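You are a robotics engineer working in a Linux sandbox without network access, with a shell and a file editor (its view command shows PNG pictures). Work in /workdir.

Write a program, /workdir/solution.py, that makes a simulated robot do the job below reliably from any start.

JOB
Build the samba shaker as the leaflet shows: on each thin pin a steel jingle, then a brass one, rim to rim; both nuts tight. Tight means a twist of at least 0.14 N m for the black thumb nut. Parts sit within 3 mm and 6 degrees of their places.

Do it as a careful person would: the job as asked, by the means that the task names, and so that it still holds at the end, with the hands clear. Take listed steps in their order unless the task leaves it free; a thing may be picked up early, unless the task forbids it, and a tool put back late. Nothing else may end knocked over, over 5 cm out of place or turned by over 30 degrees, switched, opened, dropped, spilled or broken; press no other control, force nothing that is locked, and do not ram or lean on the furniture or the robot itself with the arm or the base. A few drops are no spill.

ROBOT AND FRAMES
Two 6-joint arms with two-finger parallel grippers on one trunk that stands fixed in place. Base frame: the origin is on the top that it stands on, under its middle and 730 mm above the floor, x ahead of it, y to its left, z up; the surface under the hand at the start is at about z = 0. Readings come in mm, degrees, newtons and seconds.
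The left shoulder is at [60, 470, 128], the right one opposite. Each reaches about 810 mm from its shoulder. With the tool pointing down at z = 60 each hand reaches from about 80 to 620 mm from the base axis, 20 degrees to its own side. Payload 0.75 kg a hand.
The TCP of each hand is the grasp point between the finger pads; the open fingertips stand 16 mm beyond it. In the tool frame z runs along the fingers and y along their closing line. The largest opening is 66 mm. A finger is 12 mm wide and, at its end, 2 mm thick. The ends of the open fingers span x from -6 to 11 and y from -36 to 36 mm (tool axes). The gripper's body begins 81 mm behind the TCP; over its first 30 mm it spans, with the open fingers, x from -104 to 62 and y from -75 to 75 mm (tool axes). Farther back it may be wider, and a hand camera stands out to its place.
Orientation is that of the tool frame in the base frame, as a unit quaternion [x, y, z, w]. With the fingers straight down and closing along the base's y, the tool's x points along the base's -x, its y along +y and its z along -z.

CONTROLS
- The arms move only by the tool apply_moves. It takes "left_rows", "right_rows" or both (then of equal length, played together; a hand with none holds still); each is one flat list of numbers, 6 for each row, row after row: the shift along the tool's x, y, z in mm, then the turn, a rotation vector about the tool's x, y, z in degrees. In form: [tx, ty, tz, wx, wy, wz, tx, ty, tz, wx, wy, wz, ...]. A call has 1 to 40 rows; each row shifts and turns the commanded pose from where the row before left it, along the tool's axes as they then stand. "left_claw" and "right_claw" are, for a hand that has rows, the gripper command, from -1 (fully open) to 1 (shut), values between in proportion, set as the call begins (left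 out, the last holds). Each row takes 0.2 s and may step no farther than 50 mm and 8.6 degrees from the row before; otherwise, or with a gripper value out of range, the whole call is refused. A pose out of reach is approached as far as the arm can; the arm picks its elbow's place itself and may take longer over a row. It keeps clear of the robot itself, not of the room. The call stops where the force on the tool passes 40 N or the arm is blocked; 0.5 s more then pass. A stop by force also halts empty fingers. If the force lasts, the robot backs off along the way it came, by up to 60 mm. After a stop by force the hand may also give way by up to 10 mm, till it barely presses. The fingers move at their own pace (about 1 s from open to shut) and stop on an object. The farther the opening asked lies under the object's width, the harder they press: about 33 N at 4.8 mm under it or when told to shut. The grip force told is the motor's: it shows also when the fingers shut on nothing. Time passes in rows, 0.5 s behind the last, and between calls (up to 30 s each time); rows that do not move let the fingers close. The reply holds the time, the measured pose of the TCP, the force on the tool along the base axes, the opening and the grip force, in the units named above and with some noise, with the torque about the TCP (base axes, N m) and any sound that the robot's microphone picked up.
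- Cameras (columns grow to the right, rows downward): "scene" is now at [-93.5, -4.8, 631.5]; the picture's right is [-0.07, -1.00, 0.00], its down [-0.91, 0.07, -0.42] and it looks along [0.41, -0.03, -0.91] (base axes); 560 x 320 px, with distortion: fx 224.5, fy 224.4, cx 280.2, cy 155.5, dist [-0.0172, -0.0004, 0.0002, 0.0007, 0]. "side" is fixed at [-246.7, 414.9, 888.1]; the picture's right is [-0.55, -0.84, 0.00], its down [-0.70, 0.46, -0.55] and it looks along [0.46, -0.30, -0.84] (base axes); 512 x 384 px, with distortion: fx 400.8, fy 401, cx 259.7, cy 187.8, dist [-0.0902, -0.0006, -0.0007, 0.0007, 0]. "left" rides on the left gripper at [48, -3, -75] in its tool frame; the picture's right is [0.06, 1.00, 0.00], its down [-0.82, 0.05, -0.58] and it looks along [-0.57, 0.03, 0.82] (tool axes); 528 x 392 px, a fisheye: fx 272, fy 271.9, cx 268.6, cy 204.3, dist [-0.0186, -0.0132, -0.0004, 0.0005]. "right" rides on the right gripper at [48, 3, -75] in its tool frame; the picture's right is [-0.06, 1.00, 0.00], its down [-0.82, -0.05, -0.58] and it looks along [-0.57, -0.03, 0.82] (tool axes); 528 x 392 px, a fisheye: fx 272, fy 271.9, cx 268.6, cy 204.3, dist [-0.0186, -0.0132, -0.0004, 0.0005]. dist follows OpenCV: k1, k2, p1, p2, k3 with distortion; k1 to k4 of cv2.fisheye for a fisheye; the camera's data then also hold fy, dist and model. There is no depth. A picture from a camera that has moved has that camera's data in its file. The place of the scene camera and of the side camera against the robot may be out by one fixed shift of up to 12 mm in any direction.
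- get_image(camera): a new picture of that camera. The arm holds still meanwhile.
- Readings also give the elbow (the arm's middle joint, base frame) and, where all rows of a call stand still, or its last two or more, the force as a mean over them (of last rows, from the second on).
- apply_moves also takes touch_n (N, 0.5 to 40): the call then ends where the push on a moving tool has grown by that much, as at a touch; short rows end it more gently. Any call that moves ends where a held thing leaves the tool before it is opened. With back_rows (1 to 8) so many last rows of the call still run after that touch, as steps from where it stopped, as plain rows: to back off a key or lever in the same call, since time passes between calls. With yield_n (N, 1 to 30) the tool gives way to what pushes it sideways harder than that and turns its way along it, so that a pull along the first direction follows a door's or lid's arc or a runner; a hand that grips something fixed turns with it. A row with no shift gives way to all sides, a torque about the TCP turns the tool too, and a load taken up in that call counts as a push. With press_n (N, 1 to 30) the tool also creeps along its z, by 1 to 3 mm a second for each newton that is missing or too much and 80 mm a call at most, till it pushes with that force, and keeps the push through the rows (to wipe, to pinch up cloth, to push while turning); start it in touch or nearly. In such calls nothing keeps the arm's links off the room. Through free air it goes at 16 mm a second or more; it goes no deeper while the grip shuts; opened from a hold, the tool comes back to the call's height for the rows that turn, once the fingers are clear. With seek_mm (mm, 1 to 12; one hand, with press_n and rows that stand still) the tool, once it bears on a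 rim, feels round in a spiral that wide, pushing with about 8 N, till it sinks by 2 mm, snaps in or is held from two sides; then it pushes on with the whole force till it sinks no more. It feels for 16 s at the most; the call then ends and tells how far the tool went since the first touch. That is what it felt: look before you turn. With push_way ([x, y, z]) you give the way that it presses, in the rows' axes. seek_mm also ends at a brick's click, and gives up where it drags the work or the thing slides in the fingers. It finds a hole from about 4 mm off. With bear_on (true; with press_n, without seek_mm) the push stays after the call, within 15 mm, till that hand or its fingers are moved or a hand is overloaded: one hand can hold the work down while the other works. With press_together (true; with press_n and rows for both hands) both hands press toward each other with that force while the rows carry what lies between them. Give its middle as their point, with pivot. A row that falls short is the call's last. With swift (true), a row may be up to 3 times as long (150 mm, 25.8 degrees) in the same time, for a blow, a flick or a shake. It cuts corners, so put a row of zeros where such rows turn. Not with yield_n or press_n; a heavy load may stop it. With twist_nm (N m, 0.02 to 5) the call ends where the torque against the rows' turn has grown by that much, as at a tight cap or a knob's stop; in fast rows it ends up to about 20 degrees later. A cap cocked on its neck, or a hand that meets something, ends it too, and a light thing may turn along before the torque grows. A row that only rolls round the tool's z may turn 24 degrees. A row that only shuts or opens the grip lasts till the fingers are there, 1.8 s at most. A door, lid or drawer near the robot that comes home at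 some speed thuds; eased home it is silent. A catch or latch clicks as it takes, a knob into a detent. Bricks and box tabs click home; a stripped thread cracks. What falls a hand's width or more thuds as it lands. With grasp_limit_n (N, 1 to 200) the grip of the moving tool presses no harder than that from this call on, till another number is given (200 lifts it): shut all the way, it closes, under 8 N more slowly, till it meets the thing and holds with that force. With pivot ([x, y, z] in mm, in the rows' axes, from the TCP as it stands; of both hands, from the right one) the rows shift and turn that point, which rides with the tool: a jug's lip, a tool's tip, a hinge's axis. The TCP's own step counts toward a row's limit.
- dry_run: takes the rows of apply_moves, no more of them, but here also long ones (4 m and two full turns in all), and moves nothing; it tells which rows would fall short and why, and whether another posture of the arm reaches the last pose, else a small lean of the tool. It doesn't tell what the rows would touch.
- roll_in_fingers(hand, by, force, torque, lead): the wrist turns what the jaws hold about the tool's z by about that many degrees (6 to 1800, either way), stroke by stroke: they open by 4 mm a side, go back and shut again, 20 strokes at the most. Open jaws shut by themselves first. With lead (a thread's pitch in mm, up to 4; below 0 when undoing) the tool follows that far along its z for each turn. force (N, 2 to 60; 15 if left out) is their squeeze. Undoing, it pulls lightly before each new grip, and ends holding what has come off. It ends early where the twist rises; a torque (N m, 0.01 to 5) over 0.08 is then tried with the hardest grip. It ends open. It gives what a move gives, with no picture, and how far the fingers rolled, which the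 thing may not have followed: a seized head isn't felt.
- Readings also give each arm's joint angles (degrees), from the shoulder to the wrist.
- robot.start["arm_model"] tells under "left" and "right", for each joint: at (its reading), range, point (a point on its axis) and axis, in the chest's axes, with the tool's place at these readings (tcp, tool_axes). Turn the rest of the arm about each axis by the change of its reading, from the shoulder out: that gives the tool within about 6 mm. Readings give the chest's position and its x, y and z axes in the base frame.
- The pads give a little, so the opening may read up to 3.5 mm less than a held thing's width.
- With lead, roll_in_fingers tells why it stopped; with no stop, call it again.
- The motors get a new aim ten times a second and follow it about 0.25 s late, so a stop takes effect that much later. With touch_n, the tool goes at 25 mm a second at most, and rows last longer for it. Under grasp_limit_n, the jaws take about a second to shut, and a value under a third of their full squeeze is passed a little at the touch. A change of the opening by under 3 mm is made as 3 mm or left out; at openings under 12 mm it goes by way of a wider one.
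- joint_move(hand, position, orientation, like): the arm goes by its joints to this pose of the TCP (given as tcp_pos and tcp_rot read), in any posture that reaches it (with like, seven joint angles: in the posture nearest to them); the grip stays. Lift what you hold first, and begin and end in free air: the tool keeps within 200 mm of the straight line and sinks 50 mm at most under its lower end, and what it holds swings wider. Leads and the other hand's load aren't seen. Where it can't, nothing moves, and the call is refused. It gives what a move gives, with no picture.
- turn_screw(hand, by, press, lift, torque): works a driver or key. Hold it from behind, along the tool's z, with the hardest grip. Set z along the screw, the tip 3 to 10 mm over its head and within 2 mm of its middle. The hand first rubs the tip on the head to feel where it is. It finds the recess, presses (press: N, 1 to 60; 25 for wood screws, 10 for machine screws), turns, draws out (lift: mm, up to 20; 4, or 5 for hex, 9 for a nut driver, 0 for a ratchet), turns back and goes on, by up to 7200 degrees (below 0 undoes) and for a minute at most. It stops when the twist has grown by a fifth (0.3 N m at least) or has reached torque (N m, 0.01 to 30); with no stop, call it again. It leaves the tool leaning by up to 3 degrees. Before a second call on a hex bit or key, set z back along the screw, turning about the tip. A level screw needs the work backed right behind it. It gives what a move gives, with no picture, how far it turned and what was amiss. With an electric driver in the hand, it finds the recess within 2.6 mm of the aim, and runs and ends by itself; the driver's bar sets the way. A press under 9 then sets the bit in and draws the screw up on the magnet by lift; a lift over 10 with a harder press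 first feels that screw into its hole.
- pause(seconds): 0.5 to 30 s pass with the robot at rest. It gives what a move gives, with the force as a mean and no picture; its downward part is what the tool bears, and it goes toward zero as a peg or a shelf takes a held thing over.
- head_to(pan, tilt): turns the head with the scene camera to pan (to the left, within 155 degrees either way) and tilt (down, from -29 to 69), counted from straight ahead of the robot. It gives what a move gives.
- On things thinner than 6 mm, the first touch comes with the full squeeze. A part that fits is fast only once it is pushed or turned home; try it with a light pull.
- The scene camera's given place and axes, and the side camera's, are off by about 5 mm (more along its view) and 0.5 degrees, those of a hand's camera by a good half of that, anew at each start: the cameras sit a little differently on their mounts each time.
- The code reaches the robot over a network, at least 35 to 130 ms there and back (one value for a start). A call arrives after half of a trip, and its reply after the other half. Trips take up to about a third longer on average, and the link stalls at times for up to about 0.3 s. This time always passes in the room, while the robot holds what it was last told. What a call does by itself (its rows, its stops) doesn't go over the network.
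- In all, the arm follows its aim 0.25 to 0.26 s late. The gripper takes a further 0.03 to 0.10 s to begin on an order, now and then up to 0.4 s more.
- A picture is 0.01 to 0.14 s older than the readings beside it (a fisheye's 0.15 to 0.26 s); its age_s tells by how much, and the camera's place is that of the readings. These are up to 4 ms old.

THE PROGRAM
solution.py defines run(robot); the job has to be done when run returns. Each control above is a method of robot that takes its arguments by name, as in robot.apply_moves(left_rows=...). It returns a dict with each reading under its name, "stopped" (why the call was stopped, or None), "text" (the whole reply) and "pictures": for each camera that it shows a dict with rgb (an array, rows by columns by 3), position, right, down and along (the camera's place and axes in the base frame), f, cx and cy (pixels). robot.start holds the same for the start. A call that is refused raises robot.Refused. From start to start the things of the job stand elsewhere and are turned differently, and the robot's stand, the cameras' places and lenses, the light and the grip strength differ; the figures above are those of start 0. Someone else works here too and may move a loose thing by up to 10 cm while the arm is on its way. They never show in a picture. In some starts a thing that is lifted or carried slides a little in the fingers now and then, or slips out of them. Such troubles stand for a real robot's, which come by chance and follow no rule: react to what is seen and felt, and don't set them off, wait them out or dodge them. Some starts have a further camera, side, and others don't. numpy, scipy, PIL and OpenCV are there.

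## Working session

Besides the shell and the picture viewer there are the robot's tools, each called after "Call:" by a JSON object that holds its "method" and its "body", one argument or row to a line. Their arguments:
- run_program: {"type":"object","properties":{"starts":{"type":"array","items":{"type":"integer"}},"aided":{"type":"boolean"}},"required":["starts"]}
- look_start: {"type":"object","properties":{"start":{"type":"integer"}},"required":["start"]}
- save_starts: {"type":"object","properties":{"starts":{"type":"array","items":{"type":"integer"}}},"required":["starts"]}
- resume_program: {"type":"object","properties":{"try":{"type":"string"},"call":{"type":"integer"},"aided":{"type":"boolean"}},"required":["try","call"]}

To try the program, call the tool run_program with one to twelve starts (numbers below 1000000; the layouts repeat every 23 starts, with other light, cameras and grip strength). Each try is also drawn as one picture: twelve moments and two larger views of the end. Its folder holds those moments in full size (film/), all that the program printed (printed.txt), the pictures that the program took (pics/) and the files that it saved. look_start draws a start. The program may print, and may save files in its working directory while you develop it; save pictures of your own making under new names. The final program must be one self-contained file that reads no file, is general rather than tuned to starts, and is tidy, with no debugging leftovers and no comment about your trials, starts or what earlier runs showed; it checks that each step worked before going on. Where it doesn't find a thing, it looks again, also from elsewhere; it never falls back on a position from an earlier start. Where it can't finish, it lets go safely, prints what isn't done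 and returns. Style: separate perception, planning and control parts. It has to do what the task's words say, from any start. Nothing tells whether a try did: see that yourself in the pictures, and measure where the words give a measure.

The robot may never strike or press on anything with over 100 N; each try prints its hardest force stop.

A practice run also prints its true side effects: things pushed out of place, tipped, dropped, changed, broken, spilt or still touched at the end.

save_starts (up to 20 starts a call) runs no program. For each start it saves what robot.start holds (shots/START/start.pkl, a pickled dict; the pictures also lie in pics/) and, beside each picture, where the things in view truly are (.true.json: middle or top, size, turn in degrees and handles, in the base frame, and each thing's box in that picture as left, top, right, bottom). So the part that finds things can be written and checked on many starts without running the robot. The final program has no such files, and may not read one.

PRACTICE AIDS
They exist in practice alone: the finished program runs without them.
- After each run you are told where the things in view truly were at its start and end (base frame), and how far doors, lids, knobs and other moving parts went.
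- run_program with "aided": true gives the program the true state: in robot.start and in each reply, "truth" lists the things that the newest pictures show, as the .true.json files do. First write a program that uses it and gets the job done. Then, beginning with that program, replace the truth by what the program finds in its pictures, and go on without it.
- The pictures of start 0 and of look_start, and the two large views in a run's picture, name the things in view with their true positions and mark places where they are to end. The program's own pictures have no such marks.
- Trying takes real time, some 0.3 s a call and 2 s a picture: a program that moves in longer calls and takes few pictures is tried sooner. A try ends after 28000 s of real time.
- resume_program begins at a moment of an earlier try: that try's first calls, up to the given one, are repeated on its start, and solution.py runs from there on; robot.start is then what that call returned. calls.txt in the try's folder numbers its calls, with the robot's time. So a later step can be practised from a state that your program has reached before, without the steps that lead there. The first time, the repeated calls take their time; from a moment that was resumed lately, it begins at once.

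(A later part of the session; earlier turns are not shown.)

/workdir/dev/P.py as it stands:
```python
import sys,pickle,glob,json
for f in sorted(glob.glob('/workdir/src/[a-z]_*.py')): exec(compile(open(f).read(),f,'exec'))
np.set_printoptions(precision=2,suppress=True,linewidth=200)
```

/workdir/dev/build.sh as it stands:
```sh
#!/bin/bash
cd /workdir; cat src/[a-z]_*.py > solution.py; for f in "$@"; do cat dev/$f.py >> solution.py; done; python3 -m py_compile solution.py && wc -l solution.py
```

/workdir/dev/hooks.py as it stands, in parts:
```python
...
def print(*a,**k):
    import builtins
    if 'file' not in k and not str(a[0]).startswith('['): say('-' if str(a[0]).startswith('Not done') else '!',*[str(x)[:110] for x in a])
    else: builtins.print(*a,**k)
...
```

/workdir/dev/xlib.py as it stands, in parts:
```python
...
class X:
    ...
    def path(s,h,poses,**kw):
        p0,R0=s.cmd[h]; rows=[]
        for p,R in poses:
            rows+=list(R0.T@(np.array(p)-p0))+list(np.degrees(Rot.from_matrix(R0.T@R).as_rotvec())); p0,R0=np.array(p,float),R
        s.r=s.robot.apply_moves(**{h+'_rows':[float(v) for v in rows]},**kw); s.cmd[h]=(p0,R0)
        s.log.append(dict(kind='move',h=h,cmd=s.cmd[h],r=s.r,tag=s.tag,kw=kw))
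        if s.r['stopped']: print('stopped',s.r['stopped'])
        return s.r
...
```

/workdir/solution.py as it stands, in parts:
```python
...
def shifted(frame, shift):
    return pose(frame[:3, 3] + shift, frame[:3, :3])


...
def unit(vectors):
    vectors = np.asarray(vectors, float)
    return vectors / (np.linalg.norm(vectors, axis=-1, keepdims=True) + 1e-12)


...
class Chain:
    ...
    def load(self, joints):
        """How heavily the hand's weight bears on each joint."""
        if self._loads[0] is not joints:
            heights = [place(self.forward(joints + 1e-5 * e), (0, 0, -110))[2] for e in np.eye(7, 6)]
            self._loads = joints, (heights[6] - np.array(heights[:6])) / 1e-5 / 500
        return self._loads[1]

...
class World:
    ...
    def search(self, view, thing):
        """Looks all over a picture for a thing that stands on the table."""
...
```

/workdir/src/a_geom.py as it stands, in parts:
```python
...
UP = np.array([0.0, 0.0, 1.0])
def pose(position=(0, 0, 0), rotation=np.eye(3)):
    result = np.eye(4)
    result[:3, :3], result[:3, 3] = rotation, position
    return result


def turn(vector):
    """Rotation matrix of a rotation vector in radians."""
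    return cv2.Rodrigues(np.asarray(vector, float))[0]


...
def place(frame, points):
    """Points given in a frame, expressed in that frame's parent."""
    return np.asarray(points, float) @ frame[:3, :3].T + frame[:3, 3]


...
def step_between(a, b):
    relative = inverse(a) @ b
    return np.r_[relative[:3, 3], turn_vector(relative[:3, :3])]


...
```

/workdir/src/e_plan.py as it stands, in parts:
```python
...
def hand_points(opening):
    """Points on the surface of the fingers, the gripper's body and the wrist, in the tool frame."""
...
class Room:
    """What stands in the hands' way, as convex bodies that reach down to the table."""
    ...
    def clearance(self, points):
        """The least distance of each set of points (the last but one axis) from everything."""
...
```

```bash
cd /workdir; cat src/a_geom.py > solution.py; cat >> solution.py <<'EOF'

import re, pickle
TOOL_DOWN = np.diag([-1.0, 1.0, -1.0])
def tool_pose(point, heading, tilt=0.0, tool_point=(0, 0, 0)):
    rotation = turn(UP * heading) @ turn((0, -tilt, 0)) @ TOOL_DOWN
    return pose(point - rotation @ tool_point, rotation)

def run(robot):
    r = robot.start
    cur = pose(r["right_tcp_pos"], Rotation.from_quat(r["right_tcp_rot"]).as_matrix())
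    out = []
    def rows_of(tools):
        rows = []
        for a, b in zip(tools, tools[1:]):
            s = step_between(a, b)
            rows += [float(v) for v in np.r_[s[:3], np.degrees(s[3:])]]
        return rows
    def probe(tag, mid, tools):
        try:
            rep = robot.dry_run(right_rows=rows_of([cur, mid] + tools))
        except robot.Refused as e:
            return
        out.append((tag, tools, rep["text"]))
    for z in (12, 25, 40, 60, 90, 120):
        for tilt in (0, 13, 25, 40):
            for rel in (-165, -135, -60, 0, 30, 60, 90, 120, 135, 150, 165):
                b = np.radians(30)
                d = np.array([np.cos(b), np.sin(b), 0])
                tools = [tool_pose(np.array([60, -470, z]) + d * s, b + np.radians(rel), np.radians(tilt)) for s in np.arange(240, 50, -5)]
                probe(("base", 30, z, tilt, rel), tool_pose(np.array([60, -470, 150]) + d * 300, b + np.radians(rel) / 2, 0), tools)
    for bearing in (-60, -15, 30):
      for z in (12, 30, 90):
        for tilt in (0, 25):
            for rel in (-135, -90, -45, 0, 45, 90, 135):
                b = np.radians(bearing)
                d = np.array([np.cos(b), np.sin(b), 0])
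                tools = [tool_pose(np.array([0, 0, z]) + d * s, np.radians(85 + rel), np.radians(tilt)) for s in np.arange(200, 10, -5)]
                probe(("trunk", bearing, z, tilt, rel), tool_pose(np.array([220, -100, 150]), np.radians(85 + rel) / 2, 0), tools)
    pickle.dump(out, open("probe.pkl", "wb"))
EOF
```

```text
(no output)
```

Call:
{"method": "run_program", "body": {
  "starts": [4]
}}

```text
start 4: the program ran to its end; ended at 21 s after 390 calls; force stops 0; side effects: none; picture: runs/030_start4/film.png
truly, at the start (base frame, mm): green shaker frame middle [293.0, -42.0, 32.0], turned 93.0 degrees; steel jingle middle [401.0, 258.0, 28.0], turned -100.0 degrees; steel jingle middle [478.0, 245.0, 28.0], turned -100.0 degrees; steel jingle middle [388.0, 181.0, 28.0], turned -100.0 degrees; steel jingle middle [465.0, 168.0, 28.0], turned -100.0 degrees; brass jingle middle [424.0, -317.0, 23.0], turned -78.0 degrees; brass jingle middle [500.0, -301.0, 23.0], turned -78.0 degrees; brass jingle middle [440.0, -394.0, 23.0], turned -78.0 degrees; brass jingle middle [516.0, -377.0, 23.0], turned -78.0 degrees; red spacer middle [162.0, 197.0, 15.0], turned 122.0 degrees; red spacer middle [209.0, 94.0, 15.0], turned 107.0 degrees; red spacer middle [486.0, -182.0, 15.0], turned 71.0 degrees; yellow top rail middle [390.0, -43.0, 5.0], turned -79.0 degrees; black thumb nut middle [267.0, -365.0, 10.0], turned 34.0 degrees; black thumb nut middle [206.0, -481.0, 10.0], turned -88.0 degrees; jingle peg board middle [433.0, 213.0, 16.0], turned -100.0 degrees
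truly, at the end (base frame, mm): green shaker frame middle [293.0, -42.0, 32.0], turned 93.0 degrees; steel jingle middle [401.0, 258.0, 28.0], turned -100.0 degrees; steel jingle middle [478.0, 245.0, 28.0], turned -100.0 degrees; steel jingle middle [388.0, 181.0, 28.0], turned -100.0 degrees; steel jingle middle [465.0, 168.0, 28.0], turned -100.0 degrees; brass jingle middle [424.0, -317.0, 23.0], turned -78.0 degrees; brass jingle middle [500.0, -301.0, 23.0], turned -78.0 degrees; brass jingle middle [440.0, -394.0, 23.0], turned -78.0 degrees; brass jingle middle [516.0, -377.0, 23.0], turned -78.0 degrees; red spacer middle [162.0, 197.0, 15.0], turned 122.0 degrees; red spacer middle [209.0, 94.0, 15.0], turned 107.0 degrees; red spacer middle [486.0, -182.0, 15.0], turned 71.0 degrees; yellow top rail middle [390.0, -43.0, 5.0], turned -79.0 degrees; black thumb nut middle [267.0, -365.0, 10.0], turned 34.0 degrees; black thumb nut middle [206.0, -481.0, 10.0], turned -88.0 degrees; jingle peg board middle [433.0, 213.0, 16.0], turned -100.0 degrees
```

```bash
cd /workdir; dev/build.sh; cat > dev/keepout.py <<'EOF'
import pickle,re,glob,sys
sys.path.insert(0,'.')
import numpy as np
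import solution as S
f=glob.glob('runs/030_start4/**/probe.pkl',recursive=True)[0]
data=[]
for tag,tools,text in pickle.load(open(f,'rb')):
    m=re.search(r"\(row (\d+): ([^;]*);.*?short by ([\d.]+) mm and ([\d.]+)",text)
    if m and 'body' in m.group(2) and int(m.group(1))>2:
        row=int(m.group(1)); t=tools[row-2]; d=S.unit((tools[0]-tools[-1])[:3,3])
        data.append((tag,S.shifted(t,d*float(m.group(3)))))
    else:
        data.append((tag,None)); 
        if __name__=='__main__': print(tag,(m.group(1),m.group(2)) if m else text[:80])
if __name__=='__main__':
    import collections
    tab=collections.defaultdict(list)
    for tag,t in data:
        c=np.array([60,-470]) if tag[0]=='base' else np.zeros(2)
        tab[tag[:4]].append("   -" if t is None else "%4.0f"%np.linalg.norm(t[:2,3]-c))
    for k,v in tab.items(): print("%-26s"%str(k),*v)
EOF
python3 dev/keepout.py
```

```text
2207 solution.py
('trunk', 30, 12, 25, -135) ('2', 'the arm is stretched')
('trunk', 30, 12, 25, 135) ('2', 'joint 2 at its end (1 is at the shoulder)')
('trunk', 30, 30, 25, -135) ('2', 'the arm is stretched')
('trunk', 30, 30, 25, 135) ('2', 'the arm is stretched')
('trunk', 30, 90, 25, -135) ('2', 'the arm is stretched')
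('trunk', 30, 90, 25, 90) ('2', 'the arm is stretched')
('trunk', 30, 90, 25, 135) ('2', 'the arm is stretched')
('base', 30, 12, 0)         161  171  178  157  158  179  174  178  169  153  164
('base', 30, 12, 13)        131  159  193  194  180  194  182  169  156  139  127
('base', 30, 12, 25)        121  148  203  206  187  202  183  160  144  128  117
('base', 30, 12, 40)        116  140  211  214  213  209  179  149  137  122  116
('base', 30, 25, 0)         147  172  178  132  159  179  174  178  169  154  150
('base', 30, 25, 13)        131  160  184  182  171  184  174  169  156  140  127
('base', 30, 25, 25)        123  149  189  206  187  188  173  160  144  129  119
('base', 30, 25, 40)        121  143  210  215  206  207  171  150  140  128  119
('base', 30, 40, 0)         140  168  175  128  155  176  172  174  165  149  137
('base', 30, 40, 13)        129  158  184  142  170  183  172  167  154  138  126
('base', 30, 40, 25)        125  149  189  192  179  188  172  160  145  131  122
('base', 30, 40, 40)        127  144  193  215  193  191  171  150  143  133  124
('base', 30, 60, 0)         132  158  164  122  146  166  165  164  155  141  132
('base', 30, 60, 13)        127  151  169  129  153  171  165  159  148  135  124
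('base', 30, 60, 25)        126  148  177  148  161  177  165  156  144  133  124
('base', 30, 60, 40)        130  146  190  210  187  189  164  150  145  137  127
('base', 30, 90, 0)         121  140  150  118  137  151  152  146  138  128  117
('base', 30, 90, 13)        124  141  150  118  136  150  153  147  139  130  121
('base', 30, 90, 25)        128  144  151  115  136  152  153  149  143  133  124
('base', 30, 90, 40)        131  147  152  155  154  153  154  150  146  138  128
('base', 30, 120, 0)         68   87   94   66   85   96   96   90   83   76   66
('base', 30, 120, 13)        73   85   97   64   85   93  101   94   84   77   69
('base', 30, 120, 25)        74   88  116   75  111  102  100  100   89   77   70
('base', 30, 120, 40)        76   89  130  123  145  120   99   99   93   81   72
('trunk', -60, 12, 0)        91  106  110   94  127  107  110
('trunk', -60, 12, 25)      126  128  107   77   65   91  111
('trunk', -60, 30, 0)        77   98  102   85  124   97  102
('trunk', -60, 30, 25)      126  119  101   78   62   89  105
('trunk', -60, 90, 0)        63   69   80   60  111   64   80
('trunk', -60, 90, 25)      104   90   78   55   46   64   78
('trunk', -15, 12, 0)        88   85  103  107   89  122  105
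('trunk', -15, 12, 25)      117  124  125  104   72   58   89
('trunk', -15, 30, 0)        83   72   95   99   81  116   94
('trunk', -15, 30, 25)       99  124  109   97   74   53   86
('trunk', -15, 90, 0)        54   54   67   71   49   97   62
('trunk', -15, 90, 25)       76   96   87   71   52   34   63
('trunk', 30, 12, 0)        106   84   85  103  106   86  120
('trunk', 30, 12, 25)         -  123  122  123  102   69    -
('trunk', 30, 30, 0)         98   80   72   94   97   78  114
('trunk', 30, 30, 25)         -  117  122  114   95   71    -
('trunk', 30, 90, 0)         72   51   53   70   73   72   91
('trunk', 30, 90, 25)         -   96   93   88   69    -    -
```

```bash
cd /workdir; cat > dev/keep2.py <<'EOF'
import sys; sys.path.insert(0,'dev'); sys.path.insert(0,'.')
from keepout import *
import collections
room=S.Room([])
tab=collections.defaultdict(list)
for tag,t in data:
    tab[tag[:4]].append("   -" if t is None else "%4.0f"%room.clearance(S.place(t,S.hand_points(66))))
for k,v in tab.items(): print("%-26s"%str(k),*v)
EOF
python3 dev/keep2.py
```

```text
('base', 30, 12, 0)         -28    9   10    8    8   11   13   10    6  -26  -24
('base', 30, 12, 13)        -36    7   16   26    8   17   18   12    3  -26  -36
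('base', 30, 12, 25)        -21    5   21   16   -3   20   19    8    0  -20  -21
('base', 30, 12, 40)        -11   -4   24   -6    2   23   14   -0   -6  -15  -13
('base', 30, 25, 0)         -42   10   10  -17    9   11   17   10    6  -25  -38
('base', 30, 25, 13)        -23    8    7   14   -1    7   17   12    3  -23  -23
('base', 30, 25, 25)         -8    7    7   16   -3    8   16   12    3   -8   -8
('base', 30, 25, 40)         -2   -1   26   -0   -3   24   12    2   -2   -5   -5
('base', 30, 40, 0)         -29    6    7  -21    5    8   18    6    2  -29  -29
('base', 30, 40, 13)        -10    6    7  -20   -2    6   17   10    2   -8  -13
('base', 30, 40, 25)          7    7    7    5  -11    8   15   14    7    7    4
('base', 30, 40, 40)          9    9   12   -0  -15   10   17    7    7    7    7
('base', 30, 60, 0)          -9   -4   -4  -22   -4   -2   11   -4   -8   -9   -9
('base', 30, 60, 13)          6    6   -5  -33  -11   -4   10    3    4    6    6
('base', 30, 60, 25)         15   21   -2  -25  -16   -2    9   12   19   15   15
('base', 30, 60, 40)         27   27    9   -5  -21    9   11   27   27   27   27
('base', 30, 90, 0)           9    1    3    8    8    4    4   -2   -1    4    4
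('base', 30, 90, 13)         27   12   -3   -9   -9   -5    3    6   11   20   22
('base', 30, 90, 25)         36   26  -12  -27  -26  -12    3   16   26   30   31
('base', 30, 90, 40)         35   35  -22  -27  -27  -22    6   28   35   33   31
('base', 30, 120, 0)        -21  -24  -27  -18  -21  -25  -26  -28  -25  -23  -23
('base', 30, 120, 13)       -16  -24  -27  -20  -22  -28  -24  -24  -24  -20  -19
('base', 30, 120, 25)       -16  -21  -17  -17  -10  -24  -24  -20  -20  -21  -18
('base', 30, 120, 40)       -17  -21  -16  -22  -21  -19  -26  -19  -18  -21  -20
('trunk', -60, 12, 0)        -6   -8   -5   -4   -6   -7   -5
('trunk', -60, 12, 25)      -18   -4   -2  -14  -18   -0   -5
('trunk', -60, 30, 0)       -16  -16   -5   -9   -8  -17   -5
('trunk', -60, 30, 25)      -18   -7   -2  -13  -20   -2   -5
('trunk', -60, 90, 0)       -26  -22  -24  -27  -16  -26  -24
('trunk', -60, 90, 25)      -21  -26  -22  -20  -24   -8  -22
('trunk', -15, 12, 0)        -6  -11  -11   -5   -7  -10   -9
('trunk', -15, 12, 25)      -17  -17   -6   -4  -17  -18   -2
('trunk', -15, 30, 0)       -10  -18  -18   -6   -9  -14  -19
('trunk', -15, 30, 25)      -21  -17  -14   -5  -16  -20   -4
('trunk', -15, 90, 0)       -22  -20  -20  -27  -22  -14  -21
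('trunk', -15, 90, 25)      -27  -21  -27  -23  -24  -24   -6
('trunk', 30, 12, 0)         -5   -9  -11  -11   -5   -8  -11
('trunk', 30, 12, 25)         -  -14  -18   -8   -6  -18    -
('trunk', 30, 30, 0)         -7  -12  -19  -19   -8  -12  -15
('trunk', 30, 30, 25)         -  -17  -18   -9   -7  -17    -
('trunk', 30, 90, 0)        -27  -27  -28  -25  -28  -15  -26
('trunk', 30, 90, 25)         -  -22  -26  -26  -19    -    -
```

```bash
cd /workdir; cat > dev/keep3.py <<'EOF'
import sys; sys.path.insert(0,'dev'); sys.path.insert(0,'.')
from keepout import *
import collections
from scipy.optimize import least_squares
B=[(tag,t) for tag,t in data if t is not None and tag[0]=='base' and tag[2]<120]
T=[(tag,t) for tag,t in data if t is not None and tag[0]=='trunk']
def cyl(p,c,R,H):
    a=np.hypot(*(p[...,:2]-c).T).T-R; b=p[...,2]-H
    return np.where((a>0)&(b>0),np.hypot(a,b),np.maximum(a,b))
TB=np.array([t for _,t in B]); TT=np.array([t for _,t in T])
def res(x):
    Rb,Hb,Rt,Ht=x[:4]; sp=x[4:].reshape(-1,4)
    sp=np.vstack([sp,sp*(1,-1,1,1)])
    out=[]
    for TS,c,R,H in ((TB,(60,-470),Rb,Hb),(TT,(0,0),Rt,Ht)):
        p=np.einsum('nij,kj->nki',TS[:,:3,:3],sp[:,:3])+TS[:,None,:3,3]
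        out.append((cyl(p,np.array(c),R,H)-sp[:,3]).min(1))
    return np.r_[np.concatenate(out),0.5*(Rb-112)]
rng=np.random.default_rng(0)
for K in (2,3,4,5):
    best=None
    for it in range(40):
        sp=np.array([(0,30,0,10),(0,50,-90,25),(45,0,-80,20),(0,35,-45,15),(-40,10,-90,20)])[:K]+rng.normal(0,8,(K,4))
        r=least_squares(res,np.r_[112,95,50,70,sp.ravel()],loss='soft_l1',f_scale=3)
        if best is None or r.cost<best.cost: best=r
    e=res(best.x); print(K,np.round(best.x[:4]),np.round(best.x[4:].reshape(-1,4)).tolist(),'rms base %.1f trunk %.1f'%(e[:len(B)].std(),e[len(B):].std()),e[:len(B)].min().round(),e[:len(B)].max().round())
EOF
OMP_NUM_THREADS=1 python3 dev/keep3.py
```

```text
2 [173. 156. 108. 156.] [[1.0, 36.0, -32.0, -36.0], [-13.0, 10.0, -145.0, 1.0]] rms base 6.3 trunk 7.6 -26.0 22.0
3 [160. 142.  94. 141.] [[3.0, 37.0, -31.0, -23.0], [-29.0, 33.0, -129.0, -0.0], [40.0, -0.0, -93.0, -36.0]] rms base 5.3 trunk 7.3 -12.0 13.0
4 [164. 139.  94. 140.] [[1.0, 35.0, -15.0, -35.0], [-29.0, 31.0, -124.0, -2.0], [45.0, -0.0, -86.0, -41.0], [1.0, 39.0, -55.0, -24.0]] rms base 3.7 trunk 8.4 -11.0 17.0
5 [143. 113.  73. 114.] [[4.0, 28.0, -16.0, -8.0], [12.0, 62.0, -81.0, -19.0], [47.0, 0.0, -83.0, -18.0], [0.0, 41.0, -49.0, -5.0], [-36.0, -30.0, -122.0, 24.0]] rms base 3.8 trunk 8.4 -14.0 9.0
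```

```bash
cd /workdir; cat dev/plans.py; ls shots | tr '\n' ' '; python3 - <<'EOF'
import json,glob,numpy as np
for s in range(23):
    fs=glob.glob(f'shots/{s}/**/*scene*.true.json',recursive=True)
    if not fs: print(s,'none'); continue
    d=json.load(open(fs[0]))
    things=d if isinstance(d,list) else d.get('things',d)
    for t in things:
        m=t.get('middle') or t.get('top')
        r=min(np.hypot(m[0]-60,m[1]-y) for y in (-470,470)); r0=np.hypot(m[0],m[1])
        if r<215 or r0<135: print(s,t['name'],m,'base %.0f trunk %.0f'%(r,r0))
EOF
```

```text
exec(open('dev/P.py').read())
import time
KN={'green shaker frame':FRAME,'steel jingle':STEEL,'brass jingle':BRASS,'red spacer':SPACER,'yellow top rail':RAIL,'black thumb nut':NUT,'jingle peg board':BOARD}
class A: pass
def setup(s):
    st=pickle.load(open(f'shots/{s}/start.pkl','rb')); E=Estimate(); arms=[]
    for side in('left','right'):
        a=A(); a.side=side; a.chain=Chain(E,st,side); arms.append(a)
    T=[]
    for f in sorted(glob.glob(f'shots/{s}/pics/*.true.json')):
        t=json.load(open(f)); t=t['things'] if isinstance(t,dict) else t
        for x in t:
            if x['name'] in KN and not any(u.kind is KN[x['name']] and np.linalg.norm(u.pose[:2,3]-x['centre'][:2])<3 for u in T):
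                k=KN[x['name']]; u=Thing(E,k); u.put(*x['centre'][:2],np.radians(x['yaw']),PEG_LEVELS.get(k,0)); T.append(u)
    return arms,T
if __name__=='__main__':
  for s in map(int,sys.argv[1:]):
    arms,T=setup(s); fr=[t for t in T if t.kind is FRAME][0]; out=[]; t0=time.time()
    steps=((STEEL,THIN_PINS,12),(BRASS,THIN_PINS,19),(SPACER,(0.0,)+STUDS,12),(RAIL,(0.0,),42),(NUT,STUDS,57.4))
    for k,xs,lv in steps:
        for x in xs:
            seat=Seat(fr,k,x,lv); ps=[t for t in T if t.kind is k and t.parent is None]
            if not ps: out.append('?'); continue
            for pl in (TransferPlanner.mounting,TransferPlanner.relay):
                tr,p=min(((pl(TransferPlanner(arms,Room([u for u in T if u is not t]),t,seat.pose)),t) for t in ps),key=lambda e:e[0].cost)
                if tr.cost<np.inf: break
            out.append('%s%s%.0f/%.0f'%('' if pl is TransferPlanner.mounting else 'v',tr.arm and tr.arm.side[0].upper(),np.degrees(tr.tilt),tr.cost)); seat.take(p)
            if k is NUT:
                r=plan_roles(arms,Room(T),seat.pose,fr.pose@flat_pose(-np.sign(x)*195,0)); out.append('[%s]'%(r and r[0].side[0]+'%.0f'%np.degrees(r[2])))
    print(s,' '.join(out),'%.0fs'%(time.time()-t0),flush=True)
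0 1 10 11 12 13 14 15 16 17 18 19 2 20 21 22 3 4 5 6 7 8 9 Traceback (most recent call last):
  File "<stdin>", line 9, in <module>
  File "<stdin>", line 9, in <genexpr>
TypeError: 'NoneType' object is not subscriptable
```

```bash
cd /workdir; python3 - <<'EOF'
import json,glob,numpy as np
for s in range(23):
    seen=set()
    for f in sorted(glob.glob(f'shots/{s}/pics/*.true.json')):
        t=json.load(open(f)); t=t['things'] if isinstance(t,dict) else t
        for x in t:
            m=x['centre']; key=(x['name'],round(m[0]),round(m[1]))
            if key in seen: continue
            seen.add(key)
            r=min(np.hypot(m[0]-60,m[1]-y) for y in (-470,470)); r0=np.hypot(m[0],m[1])
            if r<205 or r0<135: print(s,x['name'],np.round(m),'base %.0f trunk %.0f'%(r,r0))
EOF
ls -d runs/*_start4 runs/*_start27 runs/*_start50 2>/dev/null; for r in runs/02[0-6]_start4; do echo $r; grep "PLAN.*thumb" $r/log.txt; done
```

```text
0 red spacer [ 97. 279.  15.] base 195 trunk 295
0 black thumb nut [ 163. -361.   10.] base 150 trunk 396
0 black thumb nut [70. 40. 10.] base 430 trunk 81
1 red spacer [ 222. -506.   15.] base 166 trunk 553
2 red spacer [108. 335.  15.] base 143 trunk 352
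2 red spacer [109. -78.  15.] base 395 trunk 134
2 black thumb nut [ 222. -466.   10.] base 162 trunk 516
2 black thumb nut [120. -38.  10.] base 436 trunk 126
4 black thumb nut [ 206. -481.   10.] base 146 trunk 523
5 black thumb nut [ 111. -282.   10.] base 195 trunk 303
5 black thumb nut [ 135. -334.   10.] base 155 trunk 360
7 black thumb nut [ 200. -443.   10.] base 143 trunk 486
9 black thumb nut [ 192. -326.   10.] base 195 trunk 378
10 black thumb nut [ 240. -468.   10.] base 180 trunk 526
11 red spacer [68. 87. 15.] base 383 trunk 110
12 red spacer [ 201. -338.   15.] base 193 trunk 393
13 red spacer [82. 84. 15.] base 387 trunk 117
14 brass jingle [ 197. -322.   23.] base 202 trunk 377
14 red spacer [ 136. -313.   15.] base 174 trunk 341
15 red spacer [76. 57. 15.] base 413 trunk 95
16 red spacer [ 193. -343.   15.] base 184 trunk 394
16 black thumb nut [ 53. -92.  10.] base 378 trunk 106
17 brass jingle [ 167. -354.   23.] base 158 trunk 391
17 red spacer [70. 35. 15.] base 435 trunk 78
17 black thumb nut [112. -54.  10.] base 419 trunk 124
17 black thumb nut [  -6. -115.   10.] base 361 trunk 115
18 red spacer [251. 403.  15.] base 202 trunk 475
19 red spacer [ -69. -327.   15.] base 193 trunk 334
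20 black thumb nut [109. -16.  10.] base 457 trunk 110
21 red spacer [ 154. -339.   15.] base 161 trunk 372
21 black thumb nut [  14. -287.   10.] base 189 trunk 287
runs/007_start4
runs/022_start4
runs/029_start4
runs/030_start4
runs/022_start4
```

```bash
cd /workdir; cat > dev/keep4.py <<'EOF'
import sys; sys.path.insert(0,'dev'); sys.path.insert(0,'.')
from keepout import *
import collections
from scipy.optimize import least_squares
B=[(tag,t) for tag,t in data if t is not None and tag[0]=='base' and tag[2]<120]
def cyl(p,c,R,H):
    a=np.hypot(*(p[...,:2]-c).T).T-R; b=p[...,2]-H
    return np.where((a>0)&(b>0),np.hypot(a,b),np.maximum(a,b))
TB=np.array([t for _,t in B])
def res(x,K):
    R1,H1,R2,H2=x[:4]; sp=x[4:].reshape(-1,3)
    sp=np.vstack([sp,sp*(1,-1,1)])
    p=np.einsum('nij,kj->nki',TB[:,:3,:3],sp)+TB[:,None,:3,3]
    c=np.array((60,-470))
    return np.r_[np.minimum(cyl(p,c,R1,H1),cyl(p,c,R2,H2)).min(1),0.05*(x-x0[:len(x)])]
rng=np.random.default_rng(0)
x0=np.r_[112,100,55,160,np.ravel([(4,36,0),(0,50,-45),(68,15,-68),(0,75,-81),(-104,10,-105),(-45,45,-81),(40,45,-81)])]
for K in (5,6,7):
    best=None
    for it in range(40):
        r=least_squares(res,x0[:4+3*K]+rng.normal(0,8,4+3*K),loss='soft_l1',f_scale=3,args=(K,))
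        if best is None or r.cost<best.cost: best=r
    e=res(best.x,K)[:len(B)]; print(K,np.round(best.x[:4]),np.round(best.x[4:].reshape(-1,3)).tolist(),'rms base %.1f'%(e.std()),e.min().round(),e.max().round())
tab=collections.defaultdict(list)
for (tag,t),v in zip(B,e): tab[tag[:4]].append("%4.0f"%v)
for k,v in tab.items(): print("%-26s"%str(k),*v)
EOF
OMP_NUM_THREADS=1 python3 dev/keep4.py
```

```text
5 [130. 104.  84. 129.] [[3.0, 36.0, -16.0], [-4.0, 51.0, -46.0], [39.0, -0.0, -89.0], [0.0, 61.0, -85.0], [-78.0, 14.0, -103.0]] rms base 3.6 -9.0 14.0
6 [125. 103.  62. 144.] [[-1.0, 41.0, -14.0], [17.0, 52.0, -48.0], [45.0, -0.0, -91.0], [3.0, 65.0, -92.0], [-88.0, 37.0, -103.0], [-16.0, 52.0, -62.0]] rms base 3.0 -9.0 10.0
7 [126.  94.  68. 145.] [[4.0, 35.0, -5.0], [-1.0, 49.0, -34.0], [48.0, 0.0, -82.0], [11.0, 63.0, -82.0], [-101.0, -3.0, -119.0], [-13.0, 51.0, -53.0], [15.0, 51.0, -54.0]] rms base 2.4 -11.0 7.0
('base', 30, 12, 0)          -1    3    0    0   -1    0   -2    2    1   -4    1
('base', 30, 12, 13)          1    2   -2    3    2   -1   -3    1   -1   -5   -2
('base', 30, 12, 25)         -3    1    1    2   -5   -0    3    0   -2   -5   -7
('base', 30, 12, 40)         -7   -2    2   -1    5    0    4   -2   -5  -11   -7
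('base', 30, 25, 0)          -0    4    1    2    0    2   -2    2    1   -3   -0
('base', 30, 25, 13)          1    3    0    0    0    0   -3    1   -1   -4   -2
('base', 30, 25, 25)         -1    2    1    2   -0   -0   -3    0   -2   -4   -5
('base', 30, 25, 40)         -2    0    1   -0   -2   -2   -3   -1   -2   -5   -4
('base', 30, 40, 0)          -1   -0    1    1    1    1   -3   -1   -1   -1   -1
('base', 30, 40, 13)          1    1    0    0   -1   -1   -3    1    1    1    1
('base', 30, 40, 25)          1    2    1    0   -1   -0   -3    0   -0   -2   -2
('base', 30, 40, 40)          3    1    0   -0   -2   -1   -3   -1    0   -0    1
('base', 30, 60, 0)           1    1    1   -3    2    1    1    1    1    1    1
('base', 30, 60, 13)          2    1    0   -4    3    1    0    0    0    0   -1
('base', 30, 60, 25)          2    4    2    2    4    2   -2   -1    1   -1    0
('base', 30, 60, 40)          6    3   -2   -2   -2   -2   -7   -1    2    4    3
('base', 30, 90, 0)           1    1    1    1    1    1    1    1    1    1    1
('base', 30, 90, 13)          0    0    0    0    0    0    0    0    0    0    0
('base', 30, 90, 25)          4    1   -1   -1   -1   -1   -1   -1    0   -1    0
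('base', 30, 90, 40)          7    4   -3   -2    5   -3   -3   -1    3    5    4
```

View /workdir/runs/028_start119/film.png

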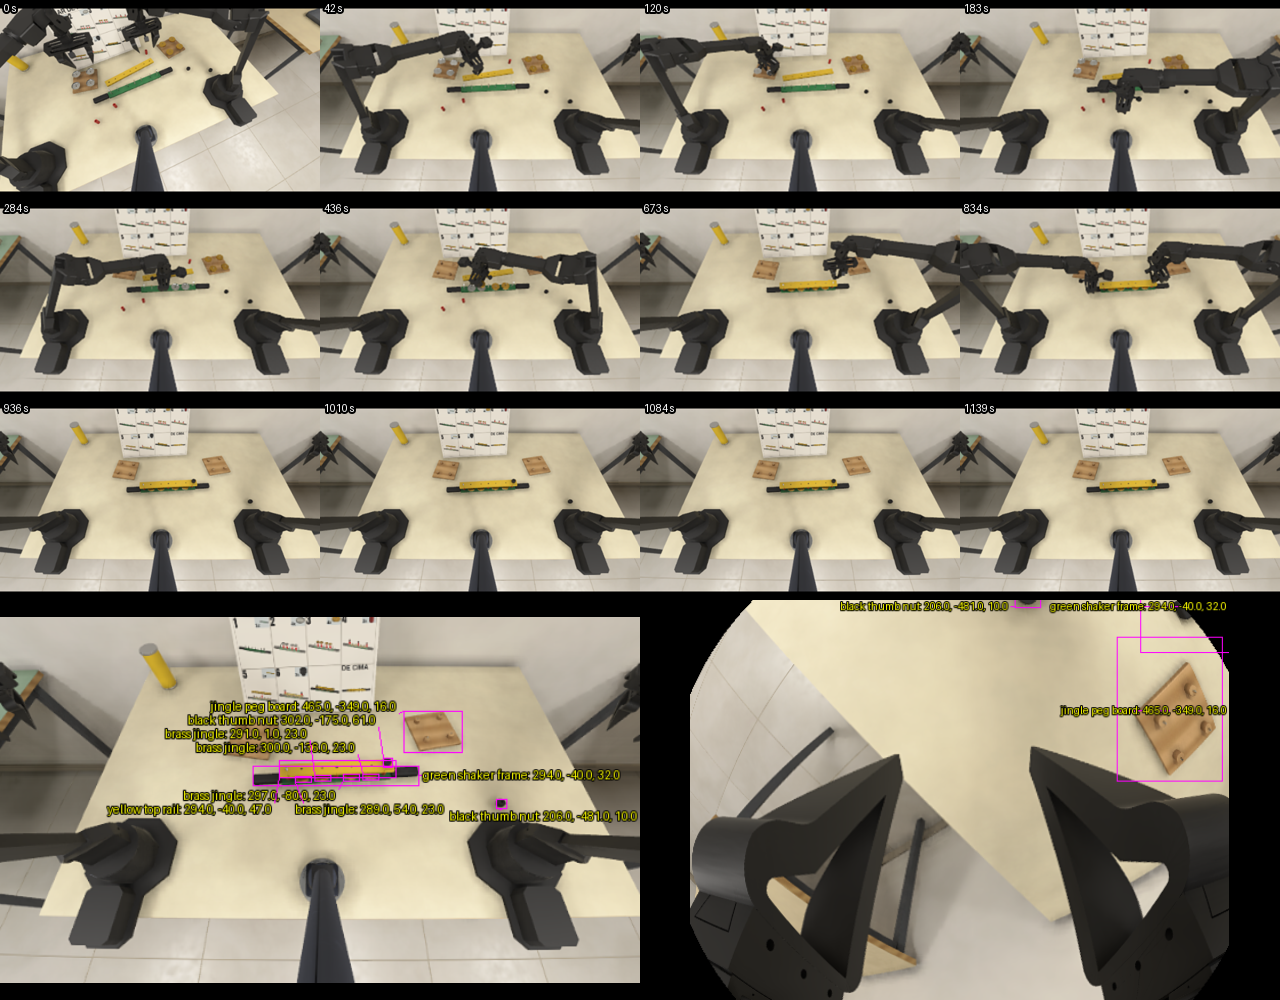

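```bash
cd /workdir; cat > dev/keep5.py <<'EOF'
import sys; sys.path.insert(0,'dev'); sys.path.insert(0,'.')
from keepout import *
import collections
from scipy.optimize import least_squares
B=[(tag,t) for tag,t in data if t is not None and tag[0]=='base' and tag[2]<120]
T=[(tag,t) for tag,t in data if t is not None and tag[0]=='trunk']
def cyl(p,c,R,H):
    a=np.hypot(*(p[...,:2]-c).T).T-R; b=p[...,2]-H
    return np.maximum(a,b)
TB=np.array([t for _,t in B]); TT=np.array([t for _,t in T])
def res(x):
    R1,H1,R2,H2,R3,H3,R4,cx=x[:8]; sp=x[8:].reshape(-1,3)
    sp=np.vstack([sp,sp*(1,-1,1)])
    p=np.einsum('nij,kj->nki',TB[:,:3,:3],sp)+TB[:,None,:3,3]
    c=np.array((60,-470))
    q=np.einsum('nij,kj->nki',TT[:,:3,:3],sp)+TT[:,None,:3,3]
    return np.r_[np.minimum(cyl(p,c,R1,H1),cyl(p,c,R2,H2)).min(1),np.minimum(cyl(q,np.zeros(2),R3,H3),cyl(q,np.array((cx,0)),R4,999)).min(1),0.05*(x-x0[:len(x)])]
rng=np.random.default_rng(0)
x0=np.r_[126,94,68,145,60,70,35,-30,np.ravel([(4,35,-5),(0,50,-34),(48,0,-82),(10,63,-82),(-101,0,-119),(0,52,-53)])]
best=None
for it in range(60):
    r=least_squares(res,x0+rng.normal(0,8,len(x0)),loss='soft_l1',f_scale=3)
    if best is None or r.cost<best.cost: best=r
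e=res(best.x); n=len(B); m=len(T)
print(np.round(best.x[:8]),np.round(best.x[8:].reshape(-1,3)).tolist(),'rms base %.1f trunk %.1f'%(e[:n].std(),e[n:n+m].std()))
tab=collections.defaultdict(list)
for (tag,t),v in zip(B+T,e): tab[tag[:4]].append("%4.0f"%v)
for k,v in tab.items(): print("%-26s"%str(k),*v)
EOF
OMP_NUM_THREADS=1 python3 dev/keep5.py; grep -n "failed_grasps" src/*.py dev/hooks.py; grep -h "PLAN" runs/02[78]_*/log.txt | sed 's/.* cost \([0-9.]*\) .*/\1/' | sort -n | awk '{a[NR]=$1} END{print a[int(NR*0.5)],a[int(NR*0.9)],a[int(NR*0.97)],a[NR-20],a[NR-15]}'
```

```text
[121. 108.  58. 149.  62.  78.  14.  -6.] [[7.0, 33.0, 11.0], [-14.0, 53.0, -47.0], [49.0, -4.0, -95.0], [7.0, 66.0, -96.0], [-109.0, -16.0, -124.0], [20.0, 50.0, -63.0]] rms base 3.3 trunk 5.1
('base', 30, 12, 0)          -5    5   -1   -1   -1    0   -1    5    3   -1   -2
('base', 30, 12, 13)          4    3    1    4    1    2   -2    3    0   -3   -0
('base', 30, 12, 25)         -3    2    1    1   -3    0    4    1   -2   -5   -6
('base', 30, 12, 40)        -11   -4    2   -5    3   -0    6   -1   -7  -14  -11
('base', 30, 25, 0)          -0    6    3    1   -0    4    0    5    3    0   -0
('base', 30, 25, 13)          4    4    2   -2   -2    2   -0    3    0   -2   -0
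('base', 30, 25, 25)         -1    3    1    1   -3    1   -1    1   -2   -4   -5
('base', 30, 25, 40)         -6   -1    1   -4   -4   -2   -2   -0   -4   -8   -8
('base', 30, 40, 0)           1    2    0   -2   -4    1   -2    1   -1   -4   -2
('base', 30, 40, 13)          2    2    2   -2   -3    1   -2    1   -2   -4   -1
('base', 30, 40, 25)          1    3    2   -3   -5    1   -2    1   -1   -2   -2
('base', 30, 40, 40)         -0    0    1   -4   -6    0   -2   -0   -1   -3   -3
('base', 30, 60, 0)          -1   -1   10   -2    4   12   -1   -1   -1   -1   -1
('base', 30, 60, 13)          1    1    7    3    9    9    1    1    1    1    1
('base', 30, 60, 25)          2    2    1    1    1    1    1    1    1    0    0
('base', 30, 60, 40)          3    2   -1   -7   -7   -2   -3   -0    1    1   -0
('base', 30, 90, 0)           3    3   -3   -5   -4   -2   -3    1    1    0   -1
('base', 30, 90, 13)          3    2   -2   -3   -3   -2   -2    1    0   -0   -0
('base', 30, 90, 25)          4    3    1   -3   -0    2   -2    1    2    0    0
('base', 30, 90, 40)          4    3    4   -1   10    5   -1   -0    2    2    1
('trunk', -60, 12, 0)        16   -3   -6    1    6   -3   -3
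('trunk', -60, 12, 25)       -1   -0   -3    4    8    2   -4
('trunk', -60, 30, 0)        10    6   -1   -1    3   -1   -1
('trunk', -60, 30, 25)       17    1    1    5    5    1    1
('trunk', -60, 90, 0)         1    1    1    1  -10    1    1
('trunk', -60, 90, 25)       10   -1   -1   -1   -1   -1   -1
('trunk', -15, 12, 0)        -3   11   -3   -9   -3    4   -5
('trunk', -15, 12, 25)       -8   -1   -3   -6   -0    2   -0
('trunk', -15, 30, 0)         1    5    3   -1   -1   -2   -1
('trunk', -15, 30, 25)        1   17    1    1    1   -2    1
('trunk', -15, 90, 0)         1   -2    1    1    1   -5    1
('trunk', -15, 90, 25)       -1    7   -2   -1   -1   -1   -1
('trunk', 30, 12, 0)         -3   -3   11   -3  -10   -5    2
('trunk', 30, 12, 25)        -2   -1   -5   -8   -3
('trunk', 30, 30, 0)         -1   -2    5    2   -1   -1   -3
('trunk', 30, 30, 25)         1   17    1    1   -1
('trunk', 30, 90, 0)         -1    1   -2    1    1    5    2
('trunk', 30, 90, 25)        18    6   -1   -1
src/c_things.py:150:        self.failed_grasps = []
src/e_plan.py:244:        failures = sum(t.arm is arm and abs(t.tilt - tilt) < 0.15 for t in self.part.failed_grasps)
src/g_bench.py:147:        if not found and part.astray and len(part.failed_grasps) > 1:
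src/g_bench.py:179:        part.failed_grasps.append(transfer)
src/g_bench.py:188:        part.failed_grasps.clear()
3.7 8.8 35.6 14.3 23.2
```

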